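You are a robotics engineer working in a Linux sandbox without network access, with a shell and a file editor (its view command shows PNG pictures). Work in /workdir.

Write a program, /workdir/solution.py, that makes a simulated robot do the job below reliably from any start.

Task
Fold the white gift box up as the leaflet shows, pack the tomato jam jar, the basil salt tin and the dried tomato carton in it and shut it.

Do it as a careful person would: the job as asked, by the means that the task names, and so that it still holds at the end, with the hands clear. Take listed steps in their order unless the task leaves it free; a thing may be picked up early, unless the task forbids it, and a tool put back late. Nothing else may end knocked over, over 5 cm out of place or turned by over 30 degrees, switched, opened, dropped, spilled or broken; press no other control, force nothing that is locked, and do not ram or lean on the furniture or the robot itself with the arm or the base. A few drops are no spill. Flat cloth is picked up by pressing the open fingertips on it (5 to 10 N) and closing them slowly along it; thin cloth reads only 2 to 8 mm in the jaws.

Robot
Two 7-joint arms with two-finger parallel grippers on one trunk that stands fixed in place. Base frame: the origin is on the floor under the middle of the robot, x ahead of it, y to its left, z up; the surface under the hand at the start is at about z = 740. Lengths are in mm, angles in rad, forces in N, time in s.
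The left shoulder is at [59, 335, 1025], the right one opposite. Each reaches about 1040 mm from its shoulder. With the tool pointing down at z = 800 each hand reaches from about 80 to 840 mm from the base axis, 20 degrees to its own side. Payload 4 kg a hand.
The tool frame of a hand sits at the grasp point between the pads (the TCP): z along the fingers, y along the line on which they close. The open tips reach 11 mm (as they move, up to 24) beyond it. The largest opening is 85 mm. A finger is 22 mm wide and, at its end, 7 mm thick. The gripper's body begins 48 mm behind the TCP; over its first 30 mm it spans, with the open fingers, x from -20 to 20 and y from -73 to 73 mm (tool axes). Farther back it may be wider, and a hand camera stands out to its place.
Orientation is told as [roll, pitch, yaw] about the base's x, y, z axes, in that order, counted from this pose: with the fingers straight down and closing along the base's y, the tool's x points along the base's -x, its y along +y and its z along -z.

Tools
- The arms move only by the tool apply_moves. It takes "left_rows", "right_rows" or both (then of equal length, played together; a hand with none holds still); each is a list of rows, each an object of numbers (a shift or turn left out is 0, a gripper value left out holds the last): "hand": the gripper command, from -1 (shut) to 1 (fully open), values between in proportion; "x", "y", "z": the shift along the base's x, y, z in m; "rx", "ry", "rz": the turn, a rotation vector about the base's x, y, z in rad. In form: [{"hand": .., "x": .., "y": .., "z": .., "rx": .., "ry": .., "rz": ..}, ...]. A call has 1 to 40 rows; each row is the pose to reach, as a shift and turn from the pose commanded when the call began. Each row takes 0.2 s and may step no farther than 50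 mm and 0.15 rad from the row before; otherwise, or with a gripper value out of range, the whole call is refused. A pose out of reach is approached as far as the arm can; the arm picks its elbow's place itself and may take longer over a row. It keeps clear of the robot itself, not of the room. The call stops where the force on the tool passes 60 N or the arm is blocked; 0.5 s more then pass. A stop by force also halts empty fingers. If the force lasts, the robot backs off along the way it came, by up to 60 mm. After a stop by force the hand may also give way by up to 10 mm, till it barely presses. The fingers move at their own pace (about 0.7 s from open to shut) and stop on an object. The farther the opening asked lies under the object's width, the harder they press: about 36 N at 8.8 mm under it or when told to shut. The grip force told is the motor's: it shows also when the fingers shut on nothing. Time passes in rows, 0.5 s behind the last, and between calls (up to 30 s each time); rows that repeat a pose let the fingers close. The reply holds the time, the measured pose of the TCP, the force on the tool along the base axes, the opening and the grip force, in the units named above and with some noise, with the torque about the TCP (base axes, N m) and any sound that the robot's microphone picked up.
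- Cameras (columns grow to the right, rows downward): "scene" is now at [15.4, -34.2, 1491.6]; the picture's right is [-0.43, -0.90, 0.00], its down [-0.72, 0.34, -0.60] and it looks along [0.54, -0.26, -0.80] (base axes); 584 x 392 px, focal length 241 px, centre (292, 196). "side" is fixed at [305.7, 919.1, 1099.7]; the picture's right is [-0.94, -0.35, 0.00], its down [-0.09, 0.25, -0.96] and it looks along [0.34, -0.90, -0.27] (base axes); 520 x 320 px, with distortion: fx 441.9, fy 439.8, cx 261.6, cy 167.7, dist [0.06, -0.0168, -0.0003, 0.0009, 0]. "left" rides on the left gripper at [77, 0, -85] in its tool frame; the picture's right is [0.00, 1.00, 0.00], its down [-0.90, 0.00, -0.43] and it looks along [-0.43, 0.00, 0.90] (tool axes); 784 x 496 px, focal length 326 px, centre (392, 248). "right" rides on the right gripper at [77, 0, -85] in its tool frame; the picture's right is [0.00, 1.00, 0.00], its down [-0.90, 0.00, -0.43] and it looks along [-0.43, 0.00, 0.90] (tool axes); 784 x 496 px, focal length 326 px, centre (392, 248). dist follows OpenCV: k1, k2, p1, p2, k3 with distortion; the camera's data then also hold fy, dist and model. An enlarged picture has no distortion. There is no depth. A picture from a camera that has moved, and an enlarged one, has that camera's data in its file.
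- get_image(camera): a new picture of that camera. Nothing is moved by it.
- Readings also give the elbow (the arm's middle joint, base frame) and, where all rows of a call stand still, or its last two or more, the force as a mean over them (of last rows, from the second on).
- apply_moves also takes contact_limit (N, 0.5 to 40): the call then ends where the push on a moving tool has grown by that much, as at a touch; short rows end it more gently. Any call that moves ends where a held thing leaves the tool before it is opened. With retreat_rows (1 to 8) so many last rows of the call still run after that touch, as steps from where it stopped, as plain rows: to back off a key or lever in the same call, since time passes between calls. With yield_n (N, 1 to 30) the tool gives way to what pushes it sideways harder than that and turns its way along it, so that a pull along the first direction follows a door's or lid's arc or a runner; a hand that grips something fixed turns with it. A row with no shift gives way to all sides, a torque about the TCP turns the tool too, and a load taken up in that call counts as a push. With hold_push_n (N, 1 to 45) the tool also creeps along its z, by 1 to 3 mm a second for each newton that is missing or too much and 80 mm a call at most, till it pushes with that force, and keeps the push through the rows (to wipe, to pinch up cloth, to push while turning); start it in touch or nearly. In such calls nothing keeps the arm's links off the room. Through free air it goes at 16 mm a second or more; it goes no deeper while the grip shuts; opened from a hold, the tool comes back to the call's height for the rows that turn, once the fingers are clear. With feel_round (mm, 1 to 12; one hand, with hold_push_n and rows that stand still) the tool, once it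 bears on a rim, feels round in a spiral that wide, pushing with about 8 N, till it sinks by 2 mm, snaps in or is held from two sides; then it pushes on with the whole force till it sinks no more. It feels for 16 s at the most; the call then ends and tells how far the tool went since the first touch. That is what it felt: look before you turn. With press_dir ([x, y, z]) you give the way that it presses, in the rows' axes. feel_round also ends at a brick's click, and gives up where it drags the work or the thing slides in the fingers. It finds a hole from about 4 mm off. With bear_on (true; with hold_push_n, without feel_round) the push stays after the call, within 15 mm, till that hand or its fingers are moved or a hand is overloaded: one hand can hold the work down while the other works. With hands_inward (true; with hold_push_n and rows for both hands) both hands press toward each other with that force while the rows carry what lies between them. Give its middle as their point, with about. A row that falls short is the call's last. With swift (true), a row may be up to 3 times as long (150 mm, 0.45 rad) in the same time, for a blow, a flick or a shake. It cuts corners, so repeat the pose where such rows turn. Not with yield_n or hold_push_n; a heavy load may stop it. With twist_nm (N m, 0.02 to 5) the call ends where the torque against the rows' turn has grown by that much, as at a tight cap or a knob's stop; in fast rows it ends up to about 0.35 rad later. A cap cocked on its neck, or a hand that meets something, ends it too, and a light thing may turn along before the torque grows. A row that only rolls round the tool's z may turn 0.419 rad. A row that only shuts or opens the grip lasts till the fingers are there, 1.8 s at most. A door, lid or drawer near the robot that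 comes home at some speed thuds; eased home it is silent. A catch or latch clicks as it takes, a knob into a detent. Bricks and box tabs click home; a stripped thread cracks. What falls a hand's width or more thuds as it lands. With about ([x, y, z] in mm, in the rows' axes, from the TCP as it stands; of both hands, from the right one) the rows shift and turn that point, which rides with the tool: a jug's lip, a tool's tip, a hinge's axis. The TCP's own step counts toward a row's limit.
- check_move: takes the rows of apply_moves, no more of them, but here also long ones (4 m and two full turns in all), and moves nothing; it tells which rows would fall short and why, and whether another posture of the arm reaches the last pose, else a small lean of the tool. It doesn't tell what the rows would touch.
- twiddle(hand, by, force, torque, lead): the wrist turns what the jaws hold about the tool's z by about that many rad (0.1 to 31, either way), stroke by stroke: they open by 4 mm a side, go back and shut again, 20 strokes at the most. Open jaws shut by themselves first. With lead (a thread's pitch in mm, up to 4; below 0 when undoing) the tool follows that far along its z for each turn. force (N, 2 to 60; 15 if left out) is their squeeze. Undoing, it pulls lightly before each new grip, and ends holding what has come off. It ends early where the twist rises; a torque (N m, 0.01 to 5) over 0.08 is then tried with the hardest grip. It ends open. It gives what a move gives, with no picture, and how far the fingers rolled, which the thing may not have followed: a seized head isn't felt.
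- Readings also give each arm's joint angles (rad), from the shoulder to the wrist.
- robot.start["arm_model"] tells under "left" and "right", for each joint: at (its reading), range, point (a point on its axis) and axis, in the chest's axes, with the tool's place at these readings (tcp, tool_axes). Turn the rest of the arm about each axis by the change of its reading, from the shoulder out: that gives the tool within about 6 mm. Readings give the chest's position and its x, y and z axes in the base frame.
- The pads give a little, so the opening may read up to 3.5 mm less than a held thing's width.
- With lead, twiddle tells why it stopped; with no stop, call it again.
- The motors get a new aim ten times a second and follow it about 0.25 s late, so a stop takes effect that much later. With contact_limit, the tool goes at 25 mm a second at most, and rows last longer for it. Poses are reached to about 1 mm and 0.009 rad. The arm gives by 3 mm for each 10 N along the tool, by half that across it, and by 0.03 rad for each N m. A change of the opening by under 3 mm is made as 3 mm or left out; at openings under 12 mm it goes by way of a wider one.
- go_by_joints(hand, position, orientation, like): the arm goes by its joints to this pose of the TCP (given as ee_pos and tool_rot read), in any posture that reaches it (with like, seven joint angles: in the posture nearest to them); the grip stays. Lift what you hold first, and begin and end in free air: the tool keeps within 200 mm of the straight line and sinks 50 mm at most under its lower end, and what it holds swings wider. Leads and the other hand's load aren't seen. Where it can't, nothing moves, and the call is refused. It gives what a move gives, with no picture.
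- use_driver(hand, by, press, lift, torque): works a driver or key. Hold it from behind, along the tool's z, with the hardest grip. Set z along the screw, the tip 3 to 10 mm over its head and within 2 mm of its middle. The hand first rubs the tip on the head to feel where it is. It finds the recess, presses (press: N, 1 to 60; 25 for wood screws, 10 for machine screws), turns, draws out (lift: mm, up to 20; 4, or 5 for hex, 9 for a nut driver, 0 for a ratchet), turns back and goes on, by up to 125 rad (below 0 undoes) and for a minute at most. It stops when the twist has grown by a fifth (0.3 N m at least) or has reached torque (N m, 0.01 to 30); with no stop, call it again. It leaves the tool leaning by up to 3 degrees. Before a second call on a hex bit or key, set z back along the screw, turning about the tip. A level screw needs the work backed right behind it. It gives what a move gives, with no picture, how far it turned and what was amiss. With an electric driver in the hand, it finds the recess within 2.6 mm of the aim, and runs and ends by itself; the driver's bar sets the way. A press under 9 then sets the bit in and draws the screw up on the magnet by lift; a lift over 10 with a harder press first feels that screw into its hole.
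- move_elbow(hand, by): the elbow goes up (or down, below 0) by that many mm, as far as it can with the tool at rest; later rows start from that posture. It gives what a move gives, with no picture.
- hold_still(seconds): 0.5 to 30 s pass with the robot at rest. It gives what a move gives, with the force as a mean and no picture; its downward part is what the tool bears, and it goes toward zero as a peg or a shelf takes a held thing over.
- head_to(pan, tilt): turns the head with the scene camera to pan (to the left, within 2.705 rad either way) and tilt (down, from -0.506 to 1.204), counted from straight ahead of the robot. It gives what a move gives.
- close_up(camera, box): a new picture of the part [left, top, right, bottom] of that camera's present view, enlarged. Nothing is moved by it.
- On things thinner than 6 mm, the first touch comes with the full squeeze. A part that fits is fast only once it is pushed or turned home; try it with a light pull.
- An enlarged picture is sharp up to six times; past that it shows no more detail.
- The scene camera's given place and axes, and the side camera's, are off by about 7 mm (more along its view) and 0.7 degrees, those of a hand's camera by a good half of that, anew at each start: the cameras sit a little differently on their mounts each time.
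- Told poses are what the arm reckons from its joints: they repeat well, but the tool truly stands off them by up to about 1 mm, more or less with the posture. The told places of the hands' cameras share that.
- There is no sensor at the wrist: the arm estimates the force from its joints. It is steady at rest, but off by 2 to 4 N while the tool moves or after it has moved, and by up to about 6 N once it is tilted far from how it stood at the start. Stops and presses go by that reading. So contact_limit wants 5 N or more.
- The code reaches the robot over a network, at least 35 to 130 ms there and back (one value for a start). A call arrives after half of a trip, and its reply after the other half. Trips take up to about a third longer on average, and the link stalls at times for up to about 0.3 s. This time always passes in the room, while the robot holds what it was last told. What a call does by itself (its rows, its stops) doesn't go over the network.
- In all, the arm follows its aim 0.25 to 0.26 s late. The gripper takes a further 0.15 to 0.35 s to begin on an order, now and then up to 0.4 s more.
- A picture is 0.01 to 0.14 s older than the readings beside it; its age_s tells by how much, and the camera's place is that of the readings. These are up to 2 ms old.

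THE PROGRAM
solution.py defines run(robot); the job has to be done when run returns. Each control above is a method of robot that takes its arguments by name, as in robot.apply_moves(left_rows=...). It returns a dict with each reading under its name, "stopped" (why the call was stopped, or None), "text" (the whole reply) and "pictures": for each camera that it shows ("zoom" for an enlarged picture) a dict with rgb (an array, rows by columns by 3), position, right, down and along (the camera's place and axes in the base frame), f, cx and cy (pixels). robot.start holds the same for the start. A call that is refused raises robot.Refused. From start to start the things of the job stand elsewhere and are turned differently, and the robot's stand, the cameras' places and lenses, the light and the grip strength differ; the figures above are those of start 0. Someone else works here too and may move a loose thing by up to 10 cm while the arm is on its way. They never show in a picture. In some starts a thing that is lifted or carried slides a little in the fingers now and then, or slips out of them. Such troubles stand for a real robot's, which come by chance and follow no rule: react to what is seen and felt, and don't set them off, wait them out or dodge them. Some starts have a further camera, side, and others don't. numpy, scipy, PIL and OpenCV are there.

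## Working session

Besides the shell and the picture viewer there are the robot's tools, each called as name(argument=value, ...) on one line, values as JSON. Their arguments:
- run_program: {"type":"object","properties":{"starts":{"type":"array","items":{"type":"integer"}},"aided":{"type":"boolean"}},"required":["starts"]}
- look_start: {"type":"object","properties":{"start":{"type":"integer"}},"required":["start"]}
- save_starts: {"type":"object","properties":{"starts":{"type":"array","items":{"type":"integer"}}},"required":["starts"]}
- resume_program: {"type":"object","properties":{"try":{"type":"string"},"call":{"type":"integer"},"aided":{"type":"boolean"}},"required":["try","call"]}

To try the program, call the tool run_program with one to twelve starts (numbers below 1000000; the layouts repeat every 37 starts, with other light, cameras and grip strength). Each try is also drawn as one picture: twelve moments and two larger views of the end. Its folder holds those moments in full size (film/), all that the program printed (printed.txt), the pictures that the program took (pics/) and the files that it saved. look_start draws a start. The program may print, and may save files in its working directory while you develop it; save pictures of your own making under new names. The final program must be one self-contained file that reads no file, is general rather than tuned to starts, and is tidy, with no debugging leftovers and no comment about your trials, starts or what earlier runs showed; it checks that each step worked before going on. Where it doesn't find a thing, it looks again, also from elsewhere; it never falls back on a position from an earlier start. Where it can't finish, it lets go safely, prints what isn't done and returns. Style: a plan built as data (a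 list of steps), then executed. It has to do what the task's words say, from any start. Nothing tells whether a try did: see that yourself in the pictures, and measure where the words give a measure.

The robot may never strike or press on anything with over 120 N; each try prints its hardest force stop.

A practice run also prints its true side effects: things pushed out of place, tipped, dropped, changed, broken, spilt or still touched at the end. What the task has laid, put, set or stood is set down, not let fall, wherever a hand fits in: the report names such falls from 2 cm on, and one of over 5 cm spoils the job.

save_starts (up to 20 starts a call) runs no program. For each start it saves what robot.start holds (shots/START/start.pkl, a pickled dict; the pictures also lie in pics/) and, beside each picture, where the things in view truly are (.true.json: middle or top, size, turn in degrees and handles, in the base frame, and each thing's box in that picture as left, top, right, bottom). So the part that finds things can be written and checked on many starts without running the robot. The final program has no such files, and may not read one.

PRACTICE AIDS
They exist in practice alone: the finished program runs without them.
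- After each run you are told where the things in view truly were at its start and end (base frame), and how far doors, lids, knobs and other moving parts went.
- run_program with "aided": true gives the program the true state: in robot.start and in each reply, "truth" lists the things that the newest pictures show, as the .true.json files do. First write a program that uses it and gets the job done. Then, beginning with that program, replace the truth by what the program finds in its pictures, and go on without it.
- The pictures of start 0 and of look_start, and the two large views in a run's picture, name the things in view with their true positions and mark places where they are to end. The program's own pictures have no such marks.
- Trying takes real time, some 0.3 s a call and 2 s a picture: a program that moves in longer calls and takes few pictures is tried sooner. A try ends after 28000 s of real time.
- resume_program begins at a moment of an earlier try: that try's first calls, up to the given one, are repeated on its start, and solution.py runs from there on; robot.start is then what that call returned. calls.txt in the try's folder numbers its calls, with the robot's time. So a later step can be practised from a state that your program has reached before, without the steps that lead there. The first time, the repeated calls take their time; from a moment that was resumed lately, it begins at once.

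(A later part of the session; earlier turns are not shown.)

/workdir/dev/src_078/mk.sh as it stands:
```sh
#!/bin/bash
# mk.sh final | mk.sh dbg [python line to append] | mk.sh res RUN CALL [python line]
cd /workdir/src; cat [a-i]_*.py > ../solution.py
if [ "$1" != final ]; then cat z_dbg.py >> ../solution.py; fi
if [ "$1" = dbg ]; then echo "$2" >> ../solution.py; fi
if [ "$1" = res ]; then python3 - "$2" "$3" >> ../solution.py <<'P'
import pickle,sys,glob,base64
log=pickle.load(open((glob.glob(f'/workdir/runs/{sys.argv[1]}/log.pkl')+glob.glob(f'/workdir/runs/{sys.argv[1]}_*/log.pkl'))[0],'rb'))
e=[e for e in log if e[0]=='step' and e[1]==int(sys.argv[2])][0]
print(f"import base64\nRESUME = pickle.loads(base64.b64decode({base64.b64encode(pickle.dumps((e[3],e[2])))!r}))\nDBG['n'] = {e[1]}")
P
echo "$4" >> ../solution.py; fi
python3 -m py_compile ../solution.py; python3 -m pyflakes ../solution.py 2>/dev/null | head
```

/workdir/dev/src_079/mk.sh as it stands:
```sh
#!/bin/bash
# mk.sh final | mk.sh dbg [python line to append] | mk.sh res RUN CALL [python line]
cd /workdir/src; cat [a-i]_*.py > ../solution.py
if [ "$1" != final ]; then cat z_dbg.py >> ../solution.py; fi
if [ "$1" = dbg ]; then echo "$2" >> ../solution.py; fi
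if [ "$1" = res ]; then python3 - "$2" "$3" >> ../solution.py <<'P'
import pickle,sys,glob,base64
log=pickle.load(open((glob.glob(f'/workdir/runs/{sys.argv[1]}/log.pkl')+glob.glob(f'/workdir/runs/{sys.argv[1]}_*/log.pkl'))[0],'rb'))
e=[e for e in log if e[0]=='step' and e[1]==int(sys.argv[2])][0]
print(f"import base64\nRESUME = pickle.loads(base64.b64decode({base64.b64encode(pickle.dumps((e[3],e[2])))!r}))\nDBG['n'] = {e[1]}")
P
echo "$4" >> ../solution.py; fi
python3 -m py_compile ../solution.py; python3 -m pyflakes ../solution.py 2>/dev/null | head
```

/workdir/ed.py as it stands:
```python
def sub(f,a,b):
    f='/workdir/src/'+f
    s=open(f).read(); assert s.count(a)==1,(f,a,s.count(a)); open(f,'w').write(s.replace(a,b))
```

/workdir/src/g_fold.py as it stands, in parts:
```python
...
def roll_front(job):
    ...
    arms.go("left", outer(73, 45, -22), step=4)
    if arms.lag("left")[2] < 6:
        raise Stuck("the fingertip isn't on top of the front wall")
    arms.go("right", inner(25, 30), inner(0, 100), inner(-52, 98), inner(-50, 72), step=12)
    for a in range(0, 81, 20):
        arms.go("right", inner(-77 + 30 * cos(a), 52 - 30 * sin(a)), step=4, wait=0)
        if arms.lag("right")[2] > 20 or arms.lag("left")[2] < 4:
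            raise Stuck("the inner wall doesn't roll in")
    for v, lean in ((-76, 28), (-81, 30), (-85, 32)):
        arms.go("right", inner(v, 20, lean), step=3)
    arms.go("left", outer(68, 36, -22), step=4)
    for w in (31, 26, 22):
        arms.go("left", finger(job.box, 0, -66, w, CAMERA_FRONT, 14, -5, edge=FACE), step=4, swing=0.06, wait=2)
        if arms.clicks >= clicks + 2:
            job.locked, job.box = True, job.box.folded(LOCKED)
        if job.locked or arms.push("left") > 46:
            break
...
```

```bash
cd /workdir; PYTHONPATH=/workdir python3 - <<'E'
import os; os.chdir('src')
from ed import sub
sub('g_fold.py', "((-76, 28), (-81, 30), (-85, 32))", "((-76, 28), (-81, 31), (-85, 34))")
E
cd src; ./mk.sh final; cd ..; cp solution.py dev/solution_085.py; rm -rf dev/src_085; cp -r src dev/src_085; grep -nE "open\(|pickle|DBG|truth" solution.py; wc -l solution.py; python3 -c "print([n%37 for n in range(7020,7032)])"
```

```text
1359 solution.py
[27, 28, 29, 30, 31, 32, 33, 34, 35, 36, 0, 1]
```

run_program(starts=[7020,7021,7022,7023,7024,7025,7026,7027,7028,7029,7030,7031])

```text
start 7020: the program ran to its end; ended at 736 s after 395 calls; force stops 0; side effects: none; picture: runs/085_start7020/film.png
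truly, at the start (base frame, mm): white gift box middle [508.0, -12.0, 741.0], turned 110.0 degrees; tomato jam jar middle [535.0, -196.0, 759.0], turned -5.0 degrees; white gift box inside top [507.0, -13.0, 743.0], turned 110.0 degrees; basil salt tin middle [754.0, -128.0, 753.0], turned -138.0 degrees; dried tomato carton middle [862.0, -209.0, 753.0], turned 145.0 degrees; white gift box right side middle [470.0, 92.0, 741.0], turned to 0.0 degrees (shut 90.0, open 0.0); white gift box right back ear middle [371.0, 55.0, 741.0], turned to 0.0 degrees (shut 90.0, open 0.0); white gift box left back ear middle [447.0, -152.0, 741.0], turned to 0.0 degrees (shut 90.0, open 0.0); white gift box right front ear middle [571.0, 128.0, 741.0], turned to -0.0 degrees (shut 90.0, open 0.0); white gift box back wall middle [409.0, -49.0, 741.0], turned to -0.0 degrees (shut 90.0, open 0.0); white gift box left lid wing middle [346.0, -179.0, 741.0], turned to 0.0 degrees (shut 90.0, open 0.0); white gift box left side middle [546.0, -116.0, 741.0], turned to 0.0 degrees (shut 90.0, open 0.0); white gift box front wall middle [607.0, 24.0, 741.0], turned to -0.0 degrees (shut 90.0, open 0.0); white gift box wall top middle [633.0, 33.0, 741.0], turned to -0.0 degrees (shut 90.0, open 0.0); white gift box right lid wing middle [277.0, 10.0, 741.0], turned to 0.0 degrees (shut 90.0, open 0.0); white gift box inner wall middle [658.0, 43.0, 741.0], turned to 0.0 degrees (shut 90.0, open 0.0)
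truly, at the end (base frame, mm): white gift box middle [549.0, 169.0, 741.0], turned 90.0 degrees; tomato jam jar middle [565.0, 206.0, 762.0], turned 50.0 degrees; white gift box inside top [547.0, 169.0, 743.0], turned 90.0 degrees; basil salt tin middle [566.0, 134.0, 756.0], turned -85.0 degrees; dried tomato carton middle [503.0, 168.0, 756.0], turned -90.0 degrees; white gift box left lid wing middle [545.0, 88.0, 770.0], turned to 93.0 degrees (shut 90.0, open 0.0); white gift box right lid wing middle [545.0, 250.0, 770.0], turned to 92.8 degrees (shut 90.0, open 0.0); white gift box left side middle [549.0, 82.0, 766.0], turned to 89.7 degrees (shut 90.0, open 0.0); white gift box right side middle [549.0, 256.0, 766.0], turned to 89.3 degrees (shut 90.0, open 0.0); white gift box lid middle [542.0, 169.0, 788.0], turned to 93.4 degrees (shut 90.0, open 0.0); white gift box left back ear middle [471.0, 109.0, 766.0], turned to 89.5 degrees (shut 90.0, open 0.0); white gift box right back ear middle [471.0, 229.0, 766.0], turned to 89.6 degrees (shut 90.0, open 0.0); white gift box left front ear middle [628.0, 112.0, 766.0], turned to 89.6 degrees (shut 90.0, open 0.0); white gift box wall top middle [628.0, 169.0, 790.0], turned to 81.2 degrees (shut 90.0, open 0.0); white gift box right front ear middle [628.0, 227.0, 766.0], turned to 89.6 degrees (shut 90.0, open 0.0); white gift box lid flap middle [619.0, 169.0, 768.0], turned to 86.3 degrees (shut 90.0, open 0.0)
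truly, parts that move: white gift box right side turns from 90 (shut) to 0 (open) degrees: 0 at the start, 0 to 161 on the way, 89.3 at the end; white gift box right back ear turns from 90 (shut) to 0 (open) degrees: 0 at the start, -77.6 to 172 on the way, 89.6 at the end; white gift box left back ear turns from 90 (shut) to 0 (open) degrees: 0 at the start, -73.5 to 172 on the way, 89.5 at the end; white gift box right front ear turns from 90 (shut) to 0 (open) degrees: -0 at the start, -77.6 to 167.8 on the way, 89.6 at the end; white gift box back wall turns from 90 (shut) to 0 (open) degrees: -0 at the start, -1.3 to 90.5 on the way, 87.5 at the end; white gift box left lid wing turns from 90 (shut) to 0 (open) degrees: 0 at the start, 0 to 172 on the way, 93 at the end; white gift box left side turns from 90 (shut) to 0 (open) degrees: 0 at the start, 0 to 160.2 on the way, 89.7 at the end; white gift box front wall turns from 90 (shut) to 0 (open) degrees: -0 at the start, -0 to 90.6 on the way, 89.5 at the end
The box is folded, packed and shut.

start 7021: the program ran to its end; ended at 758 s after 390 calls; force stops 0; side effects: none; picture: runs/085_start7021/film.png
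truly, at the start (base frame, mm): white gift box middle [504.0, 58.0, 741.0], turned 56.0 degrees; tomato jam jar middle [558.0, -185.0, 759.0], turned 34.0 degrees; white gift box inside top [502.0, 59.0, 743.0], turned 56.0 degrees; basil salt tin middle [608.0, -285.0, 753.0], turned -30.0 degrees; dried tomato carton middle [712.0, -218.0, 753.0], turned 147.0 degrees; white gift box back wall middle [416.0, 117.0, 741.0], turned to -0.0 degrees (shut 90.0, open 0.0); white gift box right back ear middle [479.0, 208.0, 741.0], turned to 0.0 degrees (shut 90.0, open 0.0); white gift box lid middle [333.0, 174.0, 741.0], turned to 0.0 degrees (shut 90.0, open 0.0); white gift box right side middle [566.0, 149.0, 741.0], turned to 0.0 degrees (shut 90.0, open 0.0); white gift box left back ear middle [355.0, 25.0, 741.0], turned to 0.0 degrees (shut 90.0, open 0.0); white gift box left front ear middle [531.0, -94.0, 741.0], turned to -0.0 degrees (shut 90.0, open 0.0); white gift box right lid wing middle [387.0, 258.0, 741.0], turned to 0.0 degrees (shut 90.0, open 0.0); white gift box left side middle [442.0, -34.0, 741.0], turned to 0.0 degrees (shut 90.0, open 0.0); white gift box left lid wing middle [274.0, 92.0, 741.0], turned to 0.0 degrees (shut 90.0, open 0.0); white gift box front wall middle [591.0, -2.0, 741.0], turned to -0.0 degrees (shut 90.0, open 0.0); white gift box right front ear middle [655.0, 89.0, 741.0], turned to -0.0 degrees (shut 90.0, open 0.0)
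truly, at the end (base frame, mm): white gift box middle [552.0, 171.0, 741.0], turned 90.0 degrees; tomato jam jar middle [567.0, 207.0, 762.0], turned 88.0 degrees; white gift box inside top [550.0, 171.0, 743.0], turned 90.0 degrees; basil salt tin middle [567.0, 136.0, 756.0], turned 76.0 degrees; dried tomato carton middle [504.0, 171.0, 756.0], turned -90.0 degrees; white gift box left lid wing middle [547.0, 90.0, 770.0], turned to 93.1 degrees (shut 90.0, open 0.0); white gift box right lid wing middle [547.0, 252.0, 770.0], turned to 92.8 degrees (shut 90.0, open 0.0); white gift box left side middle [552.0, 85.0, 766.0], turned to 90.1 degrees (shut 90.0, open 0.0); white gift box right side middle [551.0, 258.0, 766.0], turned to 89.3 degrees (shut 90.0, open 0.0); white gift box lid middle [544.0, 171.0, 789.0], turned to 93.1 degrees (shut 90.0, open 0.0); white gift box left back ear middle [473.0, 112.0, 765.0], turned to 89.5 degrees (shut 90.0, open 0.0); white gift box right back ear middle [473.0, 231.0, 766.0], turned to 89.6 degrees (shut 90.0, open 0.0); white gift box right front ear middle [630.0, 229.0, 766.0], turned to 89.6 degrees (shut 90.0, open 0.0); white gift box wall top middle [630.0, 171.0, 790.0], turned to 83.6 degrees (shut 90.0, open 0.0); white gift box left front ear middle [630.0, 114.0, 765.0], turned to 89.6 degrees (shut 90.0, open 0.0); white gift box lid flap middle [622.0, 171.0, 769.0], turned to 86.6 degrees (shut 90.0, open 0.0)
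truly, parts that move: white gift box back wall turns from 90 (shut) to 0 (open) degrees: -0 at the start, -2.3 to 90.5 on the way, 87.4 at the end; white gift box right back ear turns from 90 (shut) to 0 (open) degrees: 0 at the start, -74.9 to 172 on the way, 89.6 at the end; white gift box lid turns from 90 (shut) to 0 (open) degrees: 0 at the start, -1.1 to 93.1 on the way, 93.1 at the end; white gift box right side turns from 90 (shut) to 0 (open) degrees: 0 at the start, 0 to 160.5 on the way, 89.3 at the end; white gift box left back ear turns from 90 (shut) to 0 (open) degrees: 0 at the start, -72.7 to 172 on the way, 89.5 at the end; white gift box left front ear turns from 90 (shut) to 0 (open) degrees: -0 at the start, -72.8 to 167.2 on the way, 89.6 at the end; white gift box right lid wing turns from 90 (shut) to 0 (open) degrees: 0 at the start, 0 to 172 on the way, 92.8 at the end; white gift box left side turns from 90 (shut) to 0 (open) degrees: 0 at the start, 0 to 160 on the way, 90.1 at the end
The box is folded, packed and shut.

start 7022: the program ran to its end; ended at 813 s after 434 calls; force stops 0; side effects: none; picture: runs/085_start7022/film.png
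truly, at the start (base frame, mm): white gift box middle [575.0, 127.0, 741.0], turned -17.0 degrees; tomato jam jar middle [470.0, -82.0, 759.0], turned 50.0 degrees; white gift box inside top [576.0, 129.0, 743.0], turned -17.0 degrees; basil salt tin middle [729.0, -218.0, 753.0], turned -119.0 degrees; dried tomato carton middle [589.0, -198.0, 753.0], turned -50.0 degrees; white gift box left back ear middle [501.0, 260.0, 741.0], turned to 0.0 degrees (shut 90.0, open 0.0); white gift box left side middle [470.0, 160.0, 741.0], turned to 0.0 degrees (shut 90.0, open 0.0); white gift box back wall middle [607.0, 228.0, 741.0], turned to -0.0 degrees (shut 90.0, open 0.0); white gift box left lid wing middle [541.0, 357.0, 741.0], turned to 0.0 degrees (shut 90.0, open 0.0); white gift box left front ear middle [438.0, 57.0, 741.0], turned to -0.0 degrees (shut 90.0, open 0.0); white gift box lid middle [636.0, 324.0, 741.0], turned to 0.0 degrees (shut 90.0, open 0.0); white gift box front wall middle [544.0, 26.0, 741.0], turned to -0.0 degrees (shut 90.0, open 0.0); white gift box wall top middle [536.0, 0.0, 741.0], turned to -0.0 degrees (shut 90.0, open 0.0); white gift box right back ear middle [712.0, 195.0, 741.0], turned to 0.0 degrees (shut 90.0, open 0.0); white gift box right side middle [681.0, 94.0, 741.0], turned to 0.0 degrees (shut 90.0, open 0.0); white gift box inner wall middle [528.0, -26.0, 741.0], turned to 0.0 degrees (shut 90.0, open 0.0)
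truly, at the end (base frame, mm): white gift box middle [550.0, 169.0, 741.0], turned 90.0 degrees; tomato jam jar middle [565.0, 208.0, 762.0], turned 89.0 degrees; white gift box inside top [548.0, 169.0, 743.0], turned 90.0 degrees; basil salt tin middle [566.0, 135.0, 756.0], turned -58.0 degrees; dried tomato carton middle [503.0, 168.0, 756.0], turned 90.0 degrees; white gift box right lid wing middle [546.0, 250.0, 771.0], turned to 93.0 degrees (shut 90.0, open 0.0); white gift box left lid wing middle [547.0, 88.0, 771.0], turned to 93.0 degrees (shut 90.0, open 0.0); white gift box right side middle [550.0, 255.0, 766.0], turned to 89.2 degrees (shut 90.0, open 0.0); white gift box left side middle [551.0, 82.0, 766.0], turned to 89.5 degrees (shut 90.0, open 0.0); white gift box lid middle [543.0, 169.0, 789.0], turned to 92.7 degrees (shut 90.0, open 0.0); white gift box left back ear middle [472.0, 108.0, 766.0], turned to 90.4 degrees (shut 90.0, open 0.0); white gift box right back ear middle [471.0, 228.0, 766.0], turned to 89.4 degrees (shut 90.0, open 0.0); white gift box right front ear middle [628.0, 227.0, 766.0], turned to 89.6 degrees (shut 90.0, open 0.0); white gift box wall top middle [629.0, 169.0, 790.0], turned to 81.0 degrees (shut 90.0, open 0.0); white gift box left front ear middle [629.0, 112.0, 766.0], turned to 89.6 degrees (shut 90.0, open 0.0); white gift box lid flap middle [620.0, 169.0, 769.0], turned to 87.1 degrees (shut 90.0, open 0.0)
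truly, parts that move: white gift box left back ear turns from 90 (shut) to 0 (open) degrees: 0 at the start, -72.3 to 172 on the way, 90.4 at the end; white gift box left side turns from 90 (shut) to 0 (open) degrees: 0 at the start, 0 to 159.9 on the way, 89.5 at the end; white gift box back wall turns from 90 (shut) to 0 (open) degrees: -0 at the start, -1.3 to 90.5 on the way, 87.7 at the end; white gift box left lid wing turns from 90 (shut) to 0 (open) degrees: 0 at the start, 0 to 172 on the way, 93 at the end; white gift box left front ear turns from 90 (shut) to 0 (open) degrees: -0 at the start, -72.3 to 167.5 on the way, 89.6 at the end; white gift box lid turns from 90 (shut) to 0 (open) degrees: 0 at the start, -1.2 to 92.7 on the way, 92.7 at the end; white gift box front wall turns from 90 (shut) to 0 (open) degrees: -0 at the start, -0 to 90.5 on the way, 89.5 at the end; white gift box wall top turns from 90 (shut) to 0 (open) degrees: -0 at the start, -0 to 84.7 on the way, 81 at the end
The box is folded, packed and shut.

start 7023: the program ran to its end; ended at 776 s after 396 calls; force stops 0; side effects: none; picture: runs/085_start7023/film.png
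truly, at the start (base frame, mm): white gift box middle [475.0, 45.0, 741.0], turned 143.0 degrees; tomato jam jar middle [564.0, -157.0, 759.0], turned -5.0 degrees; white gift box inside top [474.0, 43.0, 743.0], turned 143.0 degrees; basil salt tin middle [700.0, -221.0, 753.0], turned -139.0 degrees; dried tomato carton middle [818.0, -219.0, 753.0], turned 59.0 degrees; white gift box front wall middle [538.0, 129.0, 741.0], turned to -0.0 degrees (shut 90.0, open 0.0); white gift box wall top middle [555.0, 151.0, 741.0], turned to -0.0 degrees (shut 90.0, open 0.0); white gift box inner wall middle [571.0, 173.0, 741.0], turned to 0.0 degrees (shut 90.0, open 0.0); white gift box right front ear middle [451.0, 197.0, 741.0], turned to -0.0 degrees (shut 90.0, open 0.0); white gift box left front ear middle [628.0, 64.0, 741.0], turned to -0.0 degrees (shut 90.0, open 0.0); white gift box right side middle [386.0, 111.0, 741.0], turned to 0.0 degrees (shut 90.0, open 0.0); white gift box left side middle [564.0, -22.0, 741.0], turned to 0.0 degrees (shut 90.0, open 0.0); white gift box left lid wing middle [430.0, -183.0, 741.0], turned to 0.0 degrees (shut 90.0, open 0.0); white gift box back wall middle [412.0, -40.0, 741.0], turned to -0.0 degrees (shut 90.0, open 0.0); white gift box left back ear middle [500.0, -106.0, 741.0], turned to 0.0 degrees (shut 90.0, open 0.0); white gift box right back ear middle [324.0, 26.0, 741.0], turned to 0.0 degrees (shut 90.0, open 0.0)
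truly, at the end (base frame, mm): white gift box middle [549.0, 171.0, 741.0], turned 90.0 degrees; tomato jam jar middle [566.0, 207.0, 762.0], turned 45.0 degrees; white gift box inside top [547.0, 171.0, 743.0], turned 90.0 degrees; basil salt tin middle [566.0, 134.0, 756.0], turned -79.0 degrees; dried tomato carton middle [503.0, 171.0, 756.0], turned 91.0 degrees; white gift box right lid wing middle [545.0, 251.0, 771.0], turned to 93.2 degrees (shut 90.0, open 0.0); white gift box left lid wing middle [545.0, 90.0, 771.0], turned to 93.2 degrees (shut 90.0, open 0.0); white gift box right side middle [549.0, 257.0, 766.0], turned to 89.2 degrees (shut 90.0, open 0.0); white gift box left side middle [549.0, 84.0, 766.0], turned to 89.9 degrees (shut 90.0, open 0.0); white gift box lid middle [542.0, 171.0, 789.0], turned to 92.8 degrees (shut 90.0, open 0.0); white gift box right back ear middle [471.0, 230.0, 766.0], turned to 89.5 degrees (shut 90.0, open 0.0); white gift box left back ear middle [471.0, 111.0, 765.0], turned to 89.6 degrees (shut 90.0, open 0.0); white gift box right front ear middle [628.0, 228.0, 766.0], turned to 89.6 degrees (shut 90.0, open 0.0); white gift box left front ear middle [628.0, 113.0, 766.0], turned to 89.6 degrees (shut 90.0, open 0.0); white gift box wall top middle [628.0, 171.0, 790.0], turned to 84.5 degrees (shut 90.0, open 0.0); white gift box lid flap middle [619.0, 171.0, 769.0], turned to 86.9 degrees (shut 90.0, open 0.0)
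truly, parts that move: white gift box front wall turns from 90 (shut) to 0 (open) degrees: -0 at the start, -0.1 to 90.6 on the way, 89.4 at the end; white gift box wall top turns from 90 (shut) to 0 (open) degrees: -0 at the start, -0 to 89.2 on the way, 84.5 at the end; white gift box inner wall turns from 90 (shut) to 0 (open) degrees: 0 at the start, 0 to 128 on the way, 94.6 at the end; white gift box right front ear turns from 90 (shut) to 0 (open) degrees: -0 at the start, -77.6 to 166.3 on the way, 89.6 at the end; white gift box left front ear turns from 90 (shut) to 0 (open) degrees: -0 at the start, -71.4 to 166.8 on the way, 89.6 at the end; white gift box right side turns from 90 (shut) to 0 (open) degrees: 0 at the start, 0 to 161 on the way, 89.2 at the end; white gift box left side turns from 90 (shut) to 0 (open) degrees: 0 at the start, 0 to 159.8 on the way, 89.9 at the end; white gift box left lid wing turns from 90 (shut) to 0 (open) degrees: 0 at the start, 0 to 172 on the way, 93.2 at the end
The box is folded, packed and shut.

start 7024: the program ran to its end; ended at 766 s after 391 calls; force stops 0; side effects: none; picture: runs/085_start7024/film.png
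truly, at the start (base frame, mm): white gift box middle [624.0, 78.0, 741.0], turned -10.0 degrees; tomato jam jar middle [673.0, -232.0, 759.0], turned -149.0 degrees; white gift box inside top [624.0, 80.0, 743.0], turned -10.0 degrees; basil salt tin middle [625.0, -142.0, 753.0], turned -178.0 degrees; dried tomato carton middle [767.0, -127.0, 753.0], turned 169.0 degrees; white gift box left side middle [515.0, 97.0, 741.0], turned to 0.0 degrees (shut 90.0, open 0.0); white gift box inner wall middle [596.0, -80.0, 741.0], turned to 0.0 degrees (shut 90.0, open 0.0); white gift box left back ear middle [533.0, 201.0, 741.0], turned to 0.0 degrees (shut 90.0, open 0.0); white gift box left front ear middle [496.0, -9.0, 741.0], turned to -0.0 degrees (shut 90.0, open 0.0); white gift box wall top middle [601.0, -53.0, 741.0], turned to -0.0 degrees (shut 90.0, open 0.0); white gift box front wall middle [605.0, -26.0, 741.0], turned to -0.0 degrees (shut 90.0, open 0.0); white gift box back wall middle [642.0, 182.0, 741.0], turned to -0.0 degrees (shut 90.0, open 0.0); white gift box left lid wing middle [561.0, 302.0, 741.0], turned to 0.0 degrees (shut 90.0, open 0.0); white gift box right front ear middle [714.0, -47.0, 741.0], turned to -0.0 degrees (shut 90.0, open 0.0); white gift box lid middle [659.0, 281.0, 741.0], turned to 0.0 degrees (shut 90.0, open 0.0); white gift box right side middle [733.0, 59.0, 741.0], turned to 0.0 degrees (shut 90.0, open 0.0)
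truly, at the end (base frame, mm): white gift box middle [550.0, 169.0, 741.0], turned 90.0 degrees; tomato jam jar middle [566.0, 203.0, 762.0], turned -69.0 degrees; white gift box inside top [548.0, 169.0, 743.0], turned 90.0 degrees; basil salt tin middle [566.0, 134.0, 756.0], turned -126.0 degrees; dried tomato carton middle [503.0, 167.0, 756.0], turned -90.0 degrees; white gift box right lid wing middle [545.0, 250.0, 770.0], turned to 92.9 degrees (shut 90.0, open 0.0); white gift box left lid wing middle [546.0, 88.0, 770.0], turned to 93.1 degrees (shut 90.0, open 0.0); white gift box right side middle [549.0, 256.0, 766.0], turned to 89.3 degrees (shut 90.0, open 0.0); white gift box left side middle [550.0, 83.0, 766.0], turned to 89.8 degrees (shut 90.0, open 0.0); white gift box lid middle [543.0, 169.0, 788.0], turned to 93.4 degrees (shut 90.0, open 0.0); white gift box right back ear middle [471.0, 228.0, 766.0], turned to 89.5 degrees (shut 90.0, open 0.0); white gift box left back ear middle [472.0, 109.0, 766.0], turned to 89.4 degrees (shut 90.0, open 0.0); white gift box right front ear middle [628.0, 227.0, 766.0], turned to 89.6 degrees (shut 90.0, open 0.0); white gift box wall top middle [628.0, 170.0, 790.0], turned to 81.1 degrees (shut 90.0, open 0.0); white gift box left front ear middle [628.0, 112.0, 766.0], turned to 89.6 degrees (shut 90.0, open 0.0); white gift box lid flap middle [620.0, 170.0, 768.0], turned to 86.3 degrees (shut 90.0, open 0.0)
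truly, parts that move: white gift box left side turns from 90 (shut) to 0 (open) degrees: 0 at the start, 0 to 160.1 on the way, 89.8 at the end; white gift box inner wall turns from 90 (shut) to 0 (open) degrees: 0 at the start, 0 to 115.2 on the way, 97.9 at the end; white gift box left back ear turns from 90 (shut) to 0 (open) degrees: 0 at the start, -73.4 to 172 on the way, 89.4 at the end; white gift box left front ear turns from 90 (shut) to 0 (open) degrees: -0 at the start, -73.4 to 167.9 on the way, 89.6 at the end; white gift box wall top turns from 90 (shut) to 0 (open) degrees: -0 at the start, -0 to 84.8 on the way, 81.1 at the end; white gift box front wall turns from 90 (shut) to 0 (open) degrees: -0 at the start, -0.1 to 90.5 on the way, 89.5 at the end; white gift box back wall turns from 90 (shut) to 0 (open) degrees: -0 at the start, -1.2 to 90.5 on the way, 87.4 at the end; white gift box left lid wing turns from 90 (shut) to 0 (open) degrees: 0 at the start, 0 to 172 on the way, 93.1 at the end
The box is folded, packed and shut.

start 7025: the program ran to its end; ended at 749 s after 390 calls; force stops 0; side effects: none; picture: runs/085_start7025/film.png
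truly, at the start (base frame, mm): white gift box middle [507.0, 54.0, 741.0], turned 52.0 degrees; tomato jam jar middle [684.0, -242.0, 759.0], turned -156.0 degrees; white gift box inside top [506.0, 55.0, 743.0], turned 52.0 degrees; basil salt tin middle [605.0, -203.0, 753.0], turned -76.0 degrees; dried tomato carton middle [782.0, -242.0, 753.0], turned -2.0 degrees; white gift box right side middle [576.0, 141.0, 741.0], turned to 0.0 degrees (shut 90.0, open 0.0); white gift box back wall middle [424.0, 120.0, 741.0], turned to -0.0 degrees (shut 90.0, open 0.0); white gift box right back ear middle [493.0, 206.0, 741.0], turned to 0.0 degrees (shut 90.0, open 0.0); white gift box front wall middle [590.0, -11.0, 741.0], turned to -0.0 degrees (shut 90.0, open 0.0); white gift box right front ear middle [660.0, 74.0, 741.0], turned to -0.0 degrees (shut 90.0, open 0.0); white gift box wall top middle [611.0, -28.0, 741.0], turned to -0.0 degrees (shut 90.0, open 0.0); white gift box left side middle [438.0, -32.0, 741.0], turned to 0.0 degrees (shut 90.0, open 0.0); white gift box inner wall middle [632.0, -45.0, 741.0], turned to 0.0 degrees (shut 90.0, open 0.0); white gift box left back ear middle [356.0, 33.0, 741.0], turned to 0.0 degrees (shut 90.0, open 0.0); white gift box left front ear middle [522.0, -99.0, 741.0], turned to -0.0 degrees (shut 90.0, open 0.0); white gift box lid middle [345.0, 183.0, 741.0], turned to 0.0 degrees (shut 90.0, open 0.0)
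truly, at the end (base frame, mm): white gift box middle [550.0, 169.0, 741.0], turned 90.0 degrees; tomato jam jar middle [567.0, 204.0, 762.0], turned -76.0 degrees; white gift box inside top [548.0, 169.0, 743.0], turned 90.0 degrees; basil salt tin middle [567.0, 133.0, 756.0], turned -20.0 degrees; dried tomato carton middle [504.0, 168.0, 756.0], turned 91.0 degrees; white gift box left lid wing middle [546.0, 88.0, 770.0], turned to 93.0 degrees (shut 90.0, open 0.0); white gift box right lid wing middle [545.0, 250.0, 770.0], turned to 92.7 degrees (shut 90.0, open 0.0); white gift box right side middle [549.0, 255.0, 766.0], turned to 89.3 degrees (shut 90.0, open 0.0); white gift box left side middle [550.0, 82.0, 766.0], turned to 89.9 degrees (shut 90.0, open 0.0); white gift box lid middle [543.0, 169.0, 788.0], turned to 93.3 degrees (shut 90.0, open 0.0); white gift box left back ear middle [472.0, 109.0, 766.0], turned to 89.4 degrees (shut 90.0, open 0.0); white gift box right back ear middle [471.0, 228.0, 766.0], turned to 89.5 degrees (shut 90.0, open 0.0); white gift box right front ear middle [628.0, 226.0, 766.0], turned to 89.6 degrees (shut 90.0, open 0.0); white gift box left front ear middle [629.0, 112.0, 766.0], turned to 89.6 degrees (shut 90.0, open 0.0); white gift box wall top middle [628.0, 169.0, 790.0], turned to 85.3 degrees (shut 90.0, open 0.0); white gift box lid flap middle [620.0, 169.0, 768.0], turned to 86.4 degrees (shut 90.0, open 0.0)
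truly, parts that move: white gift box right side turns from 90 (shut) to 0 (open) degrees: 0 at the start, 0 to 160.6 on the way, 89.3 at the end; white gift box back wall turns from 90 (shut) to 0 (open) degrees: -0 at the start, -2.2 to 90.5 on the way, 87.4 at the end; white gift box right back ear turns from 90 (shut) to 0 (open) degrees: 0 at the start, -75.1 to 172 on the way, 89.5 at the end; white gift box front wall turns from 90 (shut) to 0 (open) degrees: -0 at the start, -0.1 to 90.3 on the way, 89.4 at the end; white gift box right front ear turns from 90 (shut) to 0 (open) degrees: -0 at the start, -75.1 to 166.4 on the way, 89.6 at the end; white gift box wall top turns from 90 (shut) to 0 (open) degrees: -0 at the start, -0 to 88.4 on the way, 85.3 at the end; white gift box left side turns from 90 (shut) to 0 (open) degrees: 0 at the start, 0 to 160.2 on the way, 89.9 at the end; white gift box inner wall turns from 90 (shut) to 0 (open) degrees: 0 at the start, 0 to 117.1 on the way, 93.8 at the end
The box is folded, packed and shut.

start 7026: the program ran to its end; ended at 744 s after 392 calls; force stops 0; side effects: none; picture: runs/085_start7026/film.png
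truly, at the start (base frame, mm): white gift box middle [523.0, 63.0, 741.0], turned 85.0 degrees; tomato jam jar middle [679.0, -230.0, 759.0], turned -149.0 degrees; white gift box inside top [522.0, 64.0, 743.0], turned 85.0 degrees; basil salt tin middle [569.0, -176.0, 753.0], turned -86.0 degrees; dried tomato carton middle [483.0, -128.0, 753.0], turned -118.0 degrees; white gift box right side middle [533.0, 174.0, 741.0], turned to 0.0 degrees (shut 90.0, open 0.0); white gift box right back ear middle [428.0, 183.0, 741.0], turned to 0.0 degrees (shut 90.0, open 0.0); white gift box right front ear middle [640.0, 164.0, 741.0], turned to -0.0 degrees (shut 90.0, open 0.0); white gift box back wall middle [418.0, 73.0, 741.0], turned to -0.0 degrees (shut 90.0, open 0.0); white gift box front wall middle [629.0, 54.0, 741.0], turned to -0.0 degrees (shut 90.0, open 0.0); white gift box wall top middle [656.0, 52.0, 741.0], turned to -0.0 degrees (shut 90.0, open 0.0); white gift box inner wall middle [683.0, 49.0, 741.0], turned to 0.0 degrees (shut 90.0, open 0.0); white gift box left side middle [514.0, -47.0, 741.0], turned to 0.0 degrees (shut 90.0, open 0.0); white gift box left back ear middle [409.0, -37.0, 741.0], turned to 0.0 degrees (shut 90.0, open 0.0); white gift box right lid wing middle [324.0, 182.0, 741.0], turned to 0.0 degrees (shut 90.0, open 0.0); white gift box left front ear middle [621.0, -56.0, 741.0], turned to -0.0 degrees (shut 90.0, open 0.0)
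truly, at the end (base frame, mm): white gift box middle [550.0, 173.0, 741.0], turned 90.0 degrees; tomato jam jar middle [566.0, 208.0, 762.0], turned -69.0 degrees; white gift box inside top [548.0, 173.0, 743.0], turned 90.0 degrees; basil salt tin middle [564.0, 137.0, 756.0], turned -14.0 degrees; dried tomato carton middle [502.0, 174.0, 756.0], turned -90.0 degrees; white gift box left lid wing middle [545.0, 92.0, 770.0], turned to 93.6 degrees (shut 90.0, open 0.0); white gift box right lid wing middle [546.0, 254.0, 770.0], turned to 93.2 degrees (shut 90.0, open 0.0); white gift box left side middle [549.0, 87.0, 766.0], turned to 89.9 degrees (shut 90.0, open 0.0); white gift box right side middle [550.0, 260.0, 766.0], turned to 89.3 degrees (shut 90.0, open 0.0); white gift box lid middle [543.0, 173.0, 788.0], turned to 93.4 degrees (shut 90.0, open 0.0); white gift box left back ear middle [471.0, 114.0, 765.0], turned to 90.4 degrees (shut 90.0, open 0.0); white gift box right back ear middle [471.0, 233.0, 766.0], turned to 89.4 degrees (shut 90.0, open 0.0); white gift box right front ear middle [628.0, 230.0, 766.0], turned to 89.6 degrees (shut 90.0, open 0.0); white gift box left front ear middle [628.0, 115.0, 766.0], turned to 89.6 degrees (shut 90.0, open 0.0); white gift box wall top middle [628.0, 173.0, 790.0], turned to 82.5 degrees (shut 90.0, open 0.0); white gift box lid flap middle [620.0, 173.0, 767.0], turned to 86.3 degrees (shut 90.0, open 0.0)
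truly, parts that move: white gift box right side turns from 90 (shut) to 0 (open) degrees: 0 at the start, 0 to 161 on the way, 89.3 at the end; white gift box right back ear turns from 90 (shut) to 0 (open) degrees: 0 at the start, -77.5 to 172 on the way, 89.4 at the end; white gift box right front ear turns from 90 (shut) to 0 (open) degrees: -0 at the start, -77.5 to 165.3 on the way, 89.6 at the end; white gift box back wall turns from 90 (shut) to 0 (open) degrees: -0 at the start, -1.5 to 90.5 on the way, 87.6 at the end; white gift box front wall turns from 90 (shut) to 0 (open) degrees: -0 at the start, -0 to 90.5 on the way, 89.4 at the end; white gift box wall top turns from 90 (shut) to 0 (open) degrees: -0 at the start, -0 to 85.6 on the way, 82.5 at the end; white gift box inner wall turns from 90 (shut) to 0 (open) degrees: 0 at the start, 0 to 119.6 on the way, 96.5 at the end; white gift box left side turns from 90 (shut) to 0 (open) degrees: 0 at the start, 0 to 160.2 on the way, 89.9 at the end
The box is folded, packed and shut.

start 7027: the program ran to its end; ended at 806 s after 428 calls; force stops 0; side effects: none; picture: runs/085_start7027/film.png
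truly, at the start (base frame, mm): white gift box middle [569.0, 91.0, 741.0], turned -45.0 degrees; tomato jam jar middle [651.0, -225.0, 759.0], turned 95.0 degrees; white gift box inside top [570.0, 92.0, 743.0], turned -45.0 degrees; basil salt tin middle [765.0, -172.0, 753.0], turned -79.0 degrees; dried tomato carton middle [773.0, -355.0, 753.0], turned -49.0 degrees; white gift box left side middle [490.0, 168.0, 741.0], turned to 0.0 degrees (shut 90.0, open 0.0); white gift box left back ear middle [564.0, 243.0, 741.0], turned to 0.0 degrees (shut 90.0, open 0.0); white gift box back wall middle [643.0, 166.0, 741.0], turned to -0.0 degrees (shut 90.0, open 0.0); white gift box left front ear middle [415.0, 92.0, 741.0], turned to -0.0 degrees (shut 90.0, open 0.0); white gift box front wall middle [495.0, 15.0, 741.0], turned to -0.0 degrees (shut 90.0, open 0.0); white gift box wall top middle [476.0, -4.0, 741.0], turned to -0.0 degrees (shut 90.0, open 0.0); white gift box left lid wing middle [644.0, 311.0, 741.0], turned to 0.0 degrees (shut 90.0, open 0.0); white gift box inner wall middle [457.0, -23.0, 741.0], turned to 0.0 degrees (shut 90.0, open 0.0); white gift box right side middle [648.0, 13.0, 741.0], turned to 0.0 degrees (shut 90.0, open 0.0); white gift box lid middle [714.0, 238.0, 741.0], turned to 0.0 degrees (shut 90.0, open 0.0); white gift box right back ear middle [721.0, 89.0, 741.0], turned to 0.0 degrees (shut 90.0, open 0.0)
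truly, at the end (base frame, mm): white gift box middle [549.0, 168.0, 741.0], turned 90.0 degrees; tomato jam jar middle [564.0, 203.0, 762.0], turned 174.0 degrees; white gift box inside top [547.0, 168.0, 743.0], turned 90.0 degrees; basil salt tin middle [564.0, 131.0, 756.0], turned -21.0 degrees; dried tomato carton middle [501.0, 166.0, 756.0], turned 91.0 degrees; white gift box right lid wing middle [544.0, 249.0, 770.0], turned to 92.9 degrees (shut 90.0, open 0.0); white gift box left lid wing middle [545.0, 87.0, 770.0], turned to 93.0 degrees (shut 90.0, open 0.0); white gift box right side middle [548.0, 255.0, 766.0], turned to 89.3 degrees (shut 90.0, open 0.0); white gift box left side middle [549.0, 81.0, 766.0], turned to 89.9 degrees (shut 90.0, open 0.0); white gift box lid middle [541.0, 168.0, 789.0], turned to 93.1 degrees (shut 90.0, open 0.0); white gift box right back ear middle [470.0, 227.0, 766.0], turned to 89.4 degrees (shut 90.0, open 0.0); white gift box left back ear middle [470.0, 108.0, 766.0], turned to 89.4 degrees (shut 90.0, open 0.0); white gift box right front ear middle [627.0, 226.0, 766.0], turned to 89.6 degrees (shut 90.0, open 0.0); white gift box left front ear middle [627.0, 111.0, 766.0], turned to 89.6 degrees (shut 90.0, open 0.0); white gift box wall top middle [627.0, 168.0, 790.0], turned to 86.0 degrees (shut 90.0, open 0.0); white gift box lid flap middle [619.0, 168.0, 768.0], turned to 86.5 degrees (shut 90.0, open 0.0)
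truly, parts that move: white gift box left side turns from 90 (shut) to 0 (open) degrees: 0 at the start, 0 to 160.2 on the way, 89.9 at the end; white gift box left back ear turns from 90 (shut) to 0 (open) degrees: 0 at the start, -73.6 to 172 on the way, 89.4 at the end; white gift box back wall turns from 90 (shut) to 0 (open) degrees: -0 at the start, -2.3 to 90.5 on the way, 87.4 at the end; white gift box left front ear turns from 90 (shut) to 0 (open) degrees: -0 at the start, -73.6 to 166.4 on the way, 89.6 at the end; white gift box front wall turns from 90 (shut) to 0 (open) degrees: -0 at the start, -0 to 90.6 on the way, 89.4 at the end; white gift box wall top turns from 90 (shut) to 0 (open) degrees: -0 at the start, -0 to 90 on the way, 86 at the end; white gift box left lid wing turns from 90 (shut) to 0 (open) degrees: 0 at the start, 0 to 172 on the way, 93 at the end; white gift box inner wall turns from 90 (shut) to 0 (open) degrees: 0 at the start, 0 to 128.9 on the way, 93.2 at the end
The box is folded, packed and shut.

start 7028: the program ran to its end; ended at 761 s after 406 calls; force stops 0; side effects: none; picture: runs/085_start7028/film.png
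truly, at the start (base frame, mm): white gift box middle [516.0, -140.0, 741.0], turned 55.0 degrees; tomato jam jar middle [775.0, -231.0, 759.0], turned 58.0 degrees; white gift box inside top [514.0, -139.0, 743.0], turned 55.0 degrees; basil salt tin middle [827.0, -311.0, 753.0], turned 84.0 degrees; dried tomato carton middle [590.0, -380.0, 753.0], turned -81.0 degrees; white gift box lid middle [346.0, -23.0, 741.0], turned to 0.0 degrees (shut 90.0, open 0.0); white gift box right lid wing middle [401.0, 61.0, 741.0], turned to 0.0 degrees (shut 90.0, open 0.0); white gift box back wall middle [429.0, -80.0, 741.0], turned to -0.0 degrees (shut 90.0, open 0.0); white gift box lid flap middle [267.0, 31.0, 741.0], turned to 0.0 degrees (shut 90.0, open 0.0); white gift box right back ear middle [492.0, 10.0, 741.0], turned to 0.0 degrees (shut 90.0, open 0.0); white gift box left lid wing middle [286.0, -104.0, 741.0], turned to 0.0 degrees (shut 90.0, open 0.0); white gift box left front ear middle [541.0, -292.0, 741.0], turned to -0.0 degrees (shut 90.0, open 0.0); white gift box left back ear middle [367.0, -171.0, 741.0], turned to 0.0 degrees (shut 90.0, open 0.0); white gift box left side middle [453.0, -231.0, 741.0], turned to 0.0 degrees (shut 90.0, open 0.0); white gift box right side middle [579.0, -49.0, 741.0], turned to 0.0 degrees (shut 90.0, open 0.0); white gift box front wall middle [603.0, -200.0, 741.0], turned to -0.0 degrees (shut 90.0, open 0.0)
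truly, at the end (base frame, mm): white gift box middle [549.0, 171.0, 741.0], turned 90.0 degrees; tomato jam jar middle [565.0, 206.0, 762.0], turned 140.0 degrees; white gift box inside top [548.0, 171.0, 743.0], turned 90.0 degrees; basil salt tin middle [565.0, 136.0, 756.0], turned -169.0 degrees; dried tomato carton middle [502.0, 172.0, 756.0], turned 90.0 degrees; white gift box right lid wing middle [545.0, 252.0, 771.0], turned to 93.1 degrees (shut 90.0, open 0.0); white gift box left lid wing middle [546.0, 90.0, 771.0], turned to 92.9 degrees (shut 90.0, open 0.0); white gift box right side middle [549.0, 257.0, 766.0], turned to 89.2 degrees (shut 90.0, open 0.0); white gift box left side middle [550.0, 84.0, 766.0], turned to 89.4 degrees (shut 90.0, open 0.0); white gift box lid middle [542.0, 171.0, 789.0], turned to 92.5 degrees (shut 90.0, open 0.0); white gift box right back ear middle [471.0, 230.0, 766.0], turned to 89.4 degrees (shut 90.0, open 0.0); white gift box left back ear middle [471.0, 111.0, 766.0], turned to 90.3 degrees (shut 90.0, open 0.0); white gift box right front ear middle [628.0, 228.0, 766.0], turned to 89.6 degrees (shut 90.0, open 0.0); white gift box wall top middle [628.0, 171.0, 790.0], turned to 82.7 degrees (shut 90.0, open 0.0); white gift box left front ear middle [628.0, 113.0, 766.0], turned to 89.6 degrees (shut 90.0, open 0.0); white gift box lid flap middle [620.0, 171.0, 770.0], turned to 87.2 degrees (shut 90.0, open 0.0)
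truly, parts that move: white gift box lid turns from 90 (shut) to 0 (open) degrees: 0 at the start, -1.1 to 92.5 on the way, 92.5 at the end; white gift box right lid wing turns from 90 (shut) to 0 (open) degrees: 0 at the start, 0 to 172 on the way, 93.1 at the end; white gift box back wall turns from 90 (shut) to 0 (open) degrees: -0 at the start, -1 to 90.5 on the way, 87.5 at the end; white gift box lid flap turns from 90 (shut) to 0 (open) degrees: 0 at the start, 0 to 107.7 on the way, 87.2 at the end; white gift box right back ear turns from 90 (shut) to 0 (open) degrees: 0 at the start, -78 to 171.6 on the way, 89.4 at the end; white gift box left lid wing turns from 90 (shut) to 0 (open) degrees: 0 at the start, 0 to 172 on the way, 92.9 at the end; white gift box left front ear turns from 90 (shut) to 0 (open) degrees: -0 at the start, -72.4 to 167 on the way, 89.6 at the end; white gift box left back ear turns from 90 (shut) to 0 (open) degrees: 0 at the start, -72.4 to 172 on the way, 90.3 at the end
The box is folded, packed and shut.

start 7029: the program ran to its end; ended at 777 s after 403 calls; force stops 0; side effects: none; picture: runs/085_start7029/film.png
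truly, at the start (base frame, mm): white gift box middle [560.0, 132.0, 741.0], turned 101.0 degrees; tomato jam jar middle [841.0, -119.0, 759.0], turned -154.0 degrees; white gift box inside top [558.0, 132.0, 743.0], turned 101.0 degrees; basil salt tin middle [600.0, -131.0, 753.0], turned 80.0 degrees; dried tomato carton middle [697.0, -90.0, 753.0], turned 118.0 degrees; white gift box right side middle [539.0, 241.0, 741.0], turned to 0.0 degrees (shut 90.0, open 0.0); white gift box right back ear middle [436.0, 220.0, 741.0], turned to 0.0 degrees (shut 90.0, open 0.0); white gift box back wall middle [456.0, 112.0, 741.0], turned to -0.0 degrees (shut 90.0, open 0.0); white gift box right front ear middle [644.0, 261.0, 741.0], turned to -0.0 degrees (shut 90.0, open 0.0); white gift box front wall middle [664.0, 153.0, 741.0], turned to -0.0 degrees (shut 90.0, open 0.0); white gift box right lid wing middle [335.0, 191.0, 741.0], turned to 0.0 degrees (shut 90.0, open 0.0); white gift box lid middle [358.0, 93.0, 741.0], turned to -0.0 degrees (shut 90.0, open 0.0); white gift box wall top middle [691.0, 158.0, 741.0], turned to -0.0 degrees (shut 90.0, open 0.0); white gift box left side middle [581.0, 24.0, 741.0], turned to -0.0 degrees (shut 90.0, open 0.0); white gift box left back ear middle [478.0, 4.0, 741.0], turned to 0.0 degrees (shut 90.0, open 0.0); white gift box inner wall middle [717.0, 163.0, 741.0], turned to 0.0 degrees (shut 90.0, open 0.0)
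truly, at the end (base frame, mm): white gift box middle [549.0, 168.0, 741.0], turned 90.0 degrees; tomato jam jar middle [566.0, 202.0, 762.0], turned -78.0 degrees; white gift box inside top [547.0, 168.0, 743.0], turned 90.0 degrees; basil salt tin middle [567.0, 132.0, 756.0], turned 130.0 degrees; dried tomato carton middle [503.0, 170.0, 756.0], turned 90.0 degrees; white gift box right lid wing middle [545.0, 249.0, 770.0], turned to 93.1 degrees (shut 90.0, open 0.0); white gift box left lid wing middle [545.0, 88.0, 770.0], turned to 93.2 degrees (shut 90.0, open 0.0); white gift box right side middle [549.0, 255.0, 766.0], turned to 89.3 degrees (shut 90.0, open 0.0); white gift box left side middle [549.0, 82.0, 766.0], turned to 89.9 degrees (shut 90.0, open 0.0); white gift box lid middle [542.0, 168.0, 789.0], turned to 92.9 degrees (shut 90.0, open 0.0); white gift box left back ear middle [471.0, 109.0, 765.0], turned to 90.3 degrees (shut 90.0, open 0.0); white gift box right back ear middle [470.0, 228.0, 766.0], turned to 89.4 degrees (shut 90.0, open 0.0); white gift box right front ear middle [627.0, 226.0, 766.0], turned to 89.6 degrees (shut 90.0, open 0.0); white gift box wall top middle [627.0, 169.0, 790.0], turned to 80.9 degrees (shut 90.0, open 0.0); white gift box left front ear middle [628.0, 112.0, 766.0], turned to 89.6 degrees (shut 90.0, open 0.0); white gift box lid flap middle [619.0, 169.0, 768.0], turned to 86.9 degrees (shut 90.0, open 0.0)
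truly, parts that move: white gift box right side turns from 90 (shut) to 0 (open) degrees: 0 at the start, 0 to 160.9 on the way, 89.3 at the end; white gift box right back ear turns from 90 (shut) to 0 (open) degrees: 0 at the start, -76.8 to 171.7 on the way, 89.4 at the end; white gift box back wall turns from 90 (shut) to 0 (open) degrees: -0 at the start, -1.4 to 90.5 on the way, 87.8 at the end; white gift box right front ear turns from 90 (shut) to 0 (open) degrees: -0 at the start, -76.8 to 166.9 on the way, 89.6 at the end; white gift box front wall turns from 90 (shut) to 0 (open) degrees: -0 at the start, -0 to 90.5 on the way, 89.5 at the end; white gift box right lid wing turns from 90 (shut) to 0 (open) degrees: 0 at the start, 0 to 172 on the way, 93.1 at the end; white gift box lid turns from 90 (shut) to 0 (open) degrees: -0 at the start, -1.5 to 92.9 on the way, 92.9 at the end; white gift box wall top turns from 90 (shut) to 0 (open) degrees: -0 at the start, -0 to 85.5 on the way, 80.9 at the end
The box is folded, packed and shut.

start 7030: the program ran to its end; ended at 767 s after 407 calls; force stops 0; side effects: none; picture: runs/085_start7030/film.png
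truly, at the start (base frame, mm): white gift box middle [616.0, 43.0, 741.0], turned -6.0 degrees; tomato jam jar middle [821.0, -77.0, 759.0], turned -108.0 degrees; white gift box inside top [616.0, 45.0, 743.0], turned -6.0 degrees; basil salt tin middle [482.0, -131.0, 753.0], turned 73.0 degrees; dried tomato carton middle [725.0, -250.0, 753.0], turned -149.0 degrees; white gift box left side middle [506.0, 54.0, 741.0], turned to 0.0 degrees (shut 90.0, open 0.0); white gift box left back ear middle [517.0, 159.0, 741.0], turned to 0.0 degrees (shut 90.0, open 0.0); white gift box left front ear middle [495.0, -53.0, 741.0], turned to -0.0 degrees (shut 90.0, open 0.0); white gift box left lid wing middle [537.0, 261.0, 741.0], turned to 0.0 degrees (shut 90.0, open 0.0); white gift box back wall middle [627.0, 148.0, 741.0], turned to -0.0 degrees (shut 90.0, open 0.0); white gift box inner wall middle [600.0, -116.0, 741.0], turned to 0.0 degrees (shut 90.0, open 0.0); white gift box wall top middle [603.0, -89.0, 741.0], turned to -0.0 degrees (shut 90.0, open 0.0); white gift box lid middle [637.0, 248.0, 741.0], turned to 0.0 degrees (shut 90.0, open 0.0); white gift box front wall middle [605.0, -62.0, 741.0], turned to -0.0 degrees (shut 90.0, open 0.0); white gift box right back ear middle [736.0, 137.0, 741.0], turned to 0.0 degrees (shut 90.0, open 0.0); white gift box right side middle [726.0, 32.0, 741.0], turned to 0.0 degrees (shut 90.0, open 0.0)
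truly, at the end (base frame, mm): white gift box middle [548.0, 169.0, 741.0], turned 90.0 degrees; tomato jam jar middle [565.0, 205.0, 762.0], turned -37.0 degrees; white gift box inside top [547.0, 169.0, 743.0], turned 90.0 degrees; basil salt tin middle [565.0, 133.0, 756.0], turned 117.0 degrees; dried tomato carton middle [501.0, 168.0, 756.0], turned -89.0 degrees; white gift box right lid wing middle [544.0, 250.0, 770.0], turned to 93.1 degrees (shut 90.0, open 0.0); white gift box left lid wing middle [544.0, 88.0, 770.0], turned to 93.2 degrees (shut 90.0, open 0.0); white gift box right side middle [548.0, 256.0, 766.0], turned to 89.3 degrees (shut 90.0, open 0.0); white gift box left side middle [549.0, 83.0, 766.0], turned to 89.6 degrees (shut 90.0, open 0.0); white gift box lid middle [541.0, 169.0, 789.0], turned to 93.0 degrees (shut 90.0, open 0.0); white gift box left back ear middle [470.0, 109.0, 766.0], turned to 89.9 degrees (shut 90.0, open 0.0); white gift box right back ear middle [470.0, 229.0, 766.0], turned to 90.1 degrees (shut 90.0, open 0.0); white gift box right front ear middle [626.0, 227.0, 766.0], turned to 89.6 degrees (shut 90.0, open 0.0); white gift box left front ear middle [627.0, 112.0, 766.0], turned to 89.6 degrees (shut 90.0, open 0.0); white gift box wall top middle [627.0, 170.0, 790.0], turned to 85.1 degrees (shut 90.0, open 0.0); white gift box lid flap middle [618.0, 170.0, 769.0], turned to 86.7 degrees (shut 90.0, open 0.0)
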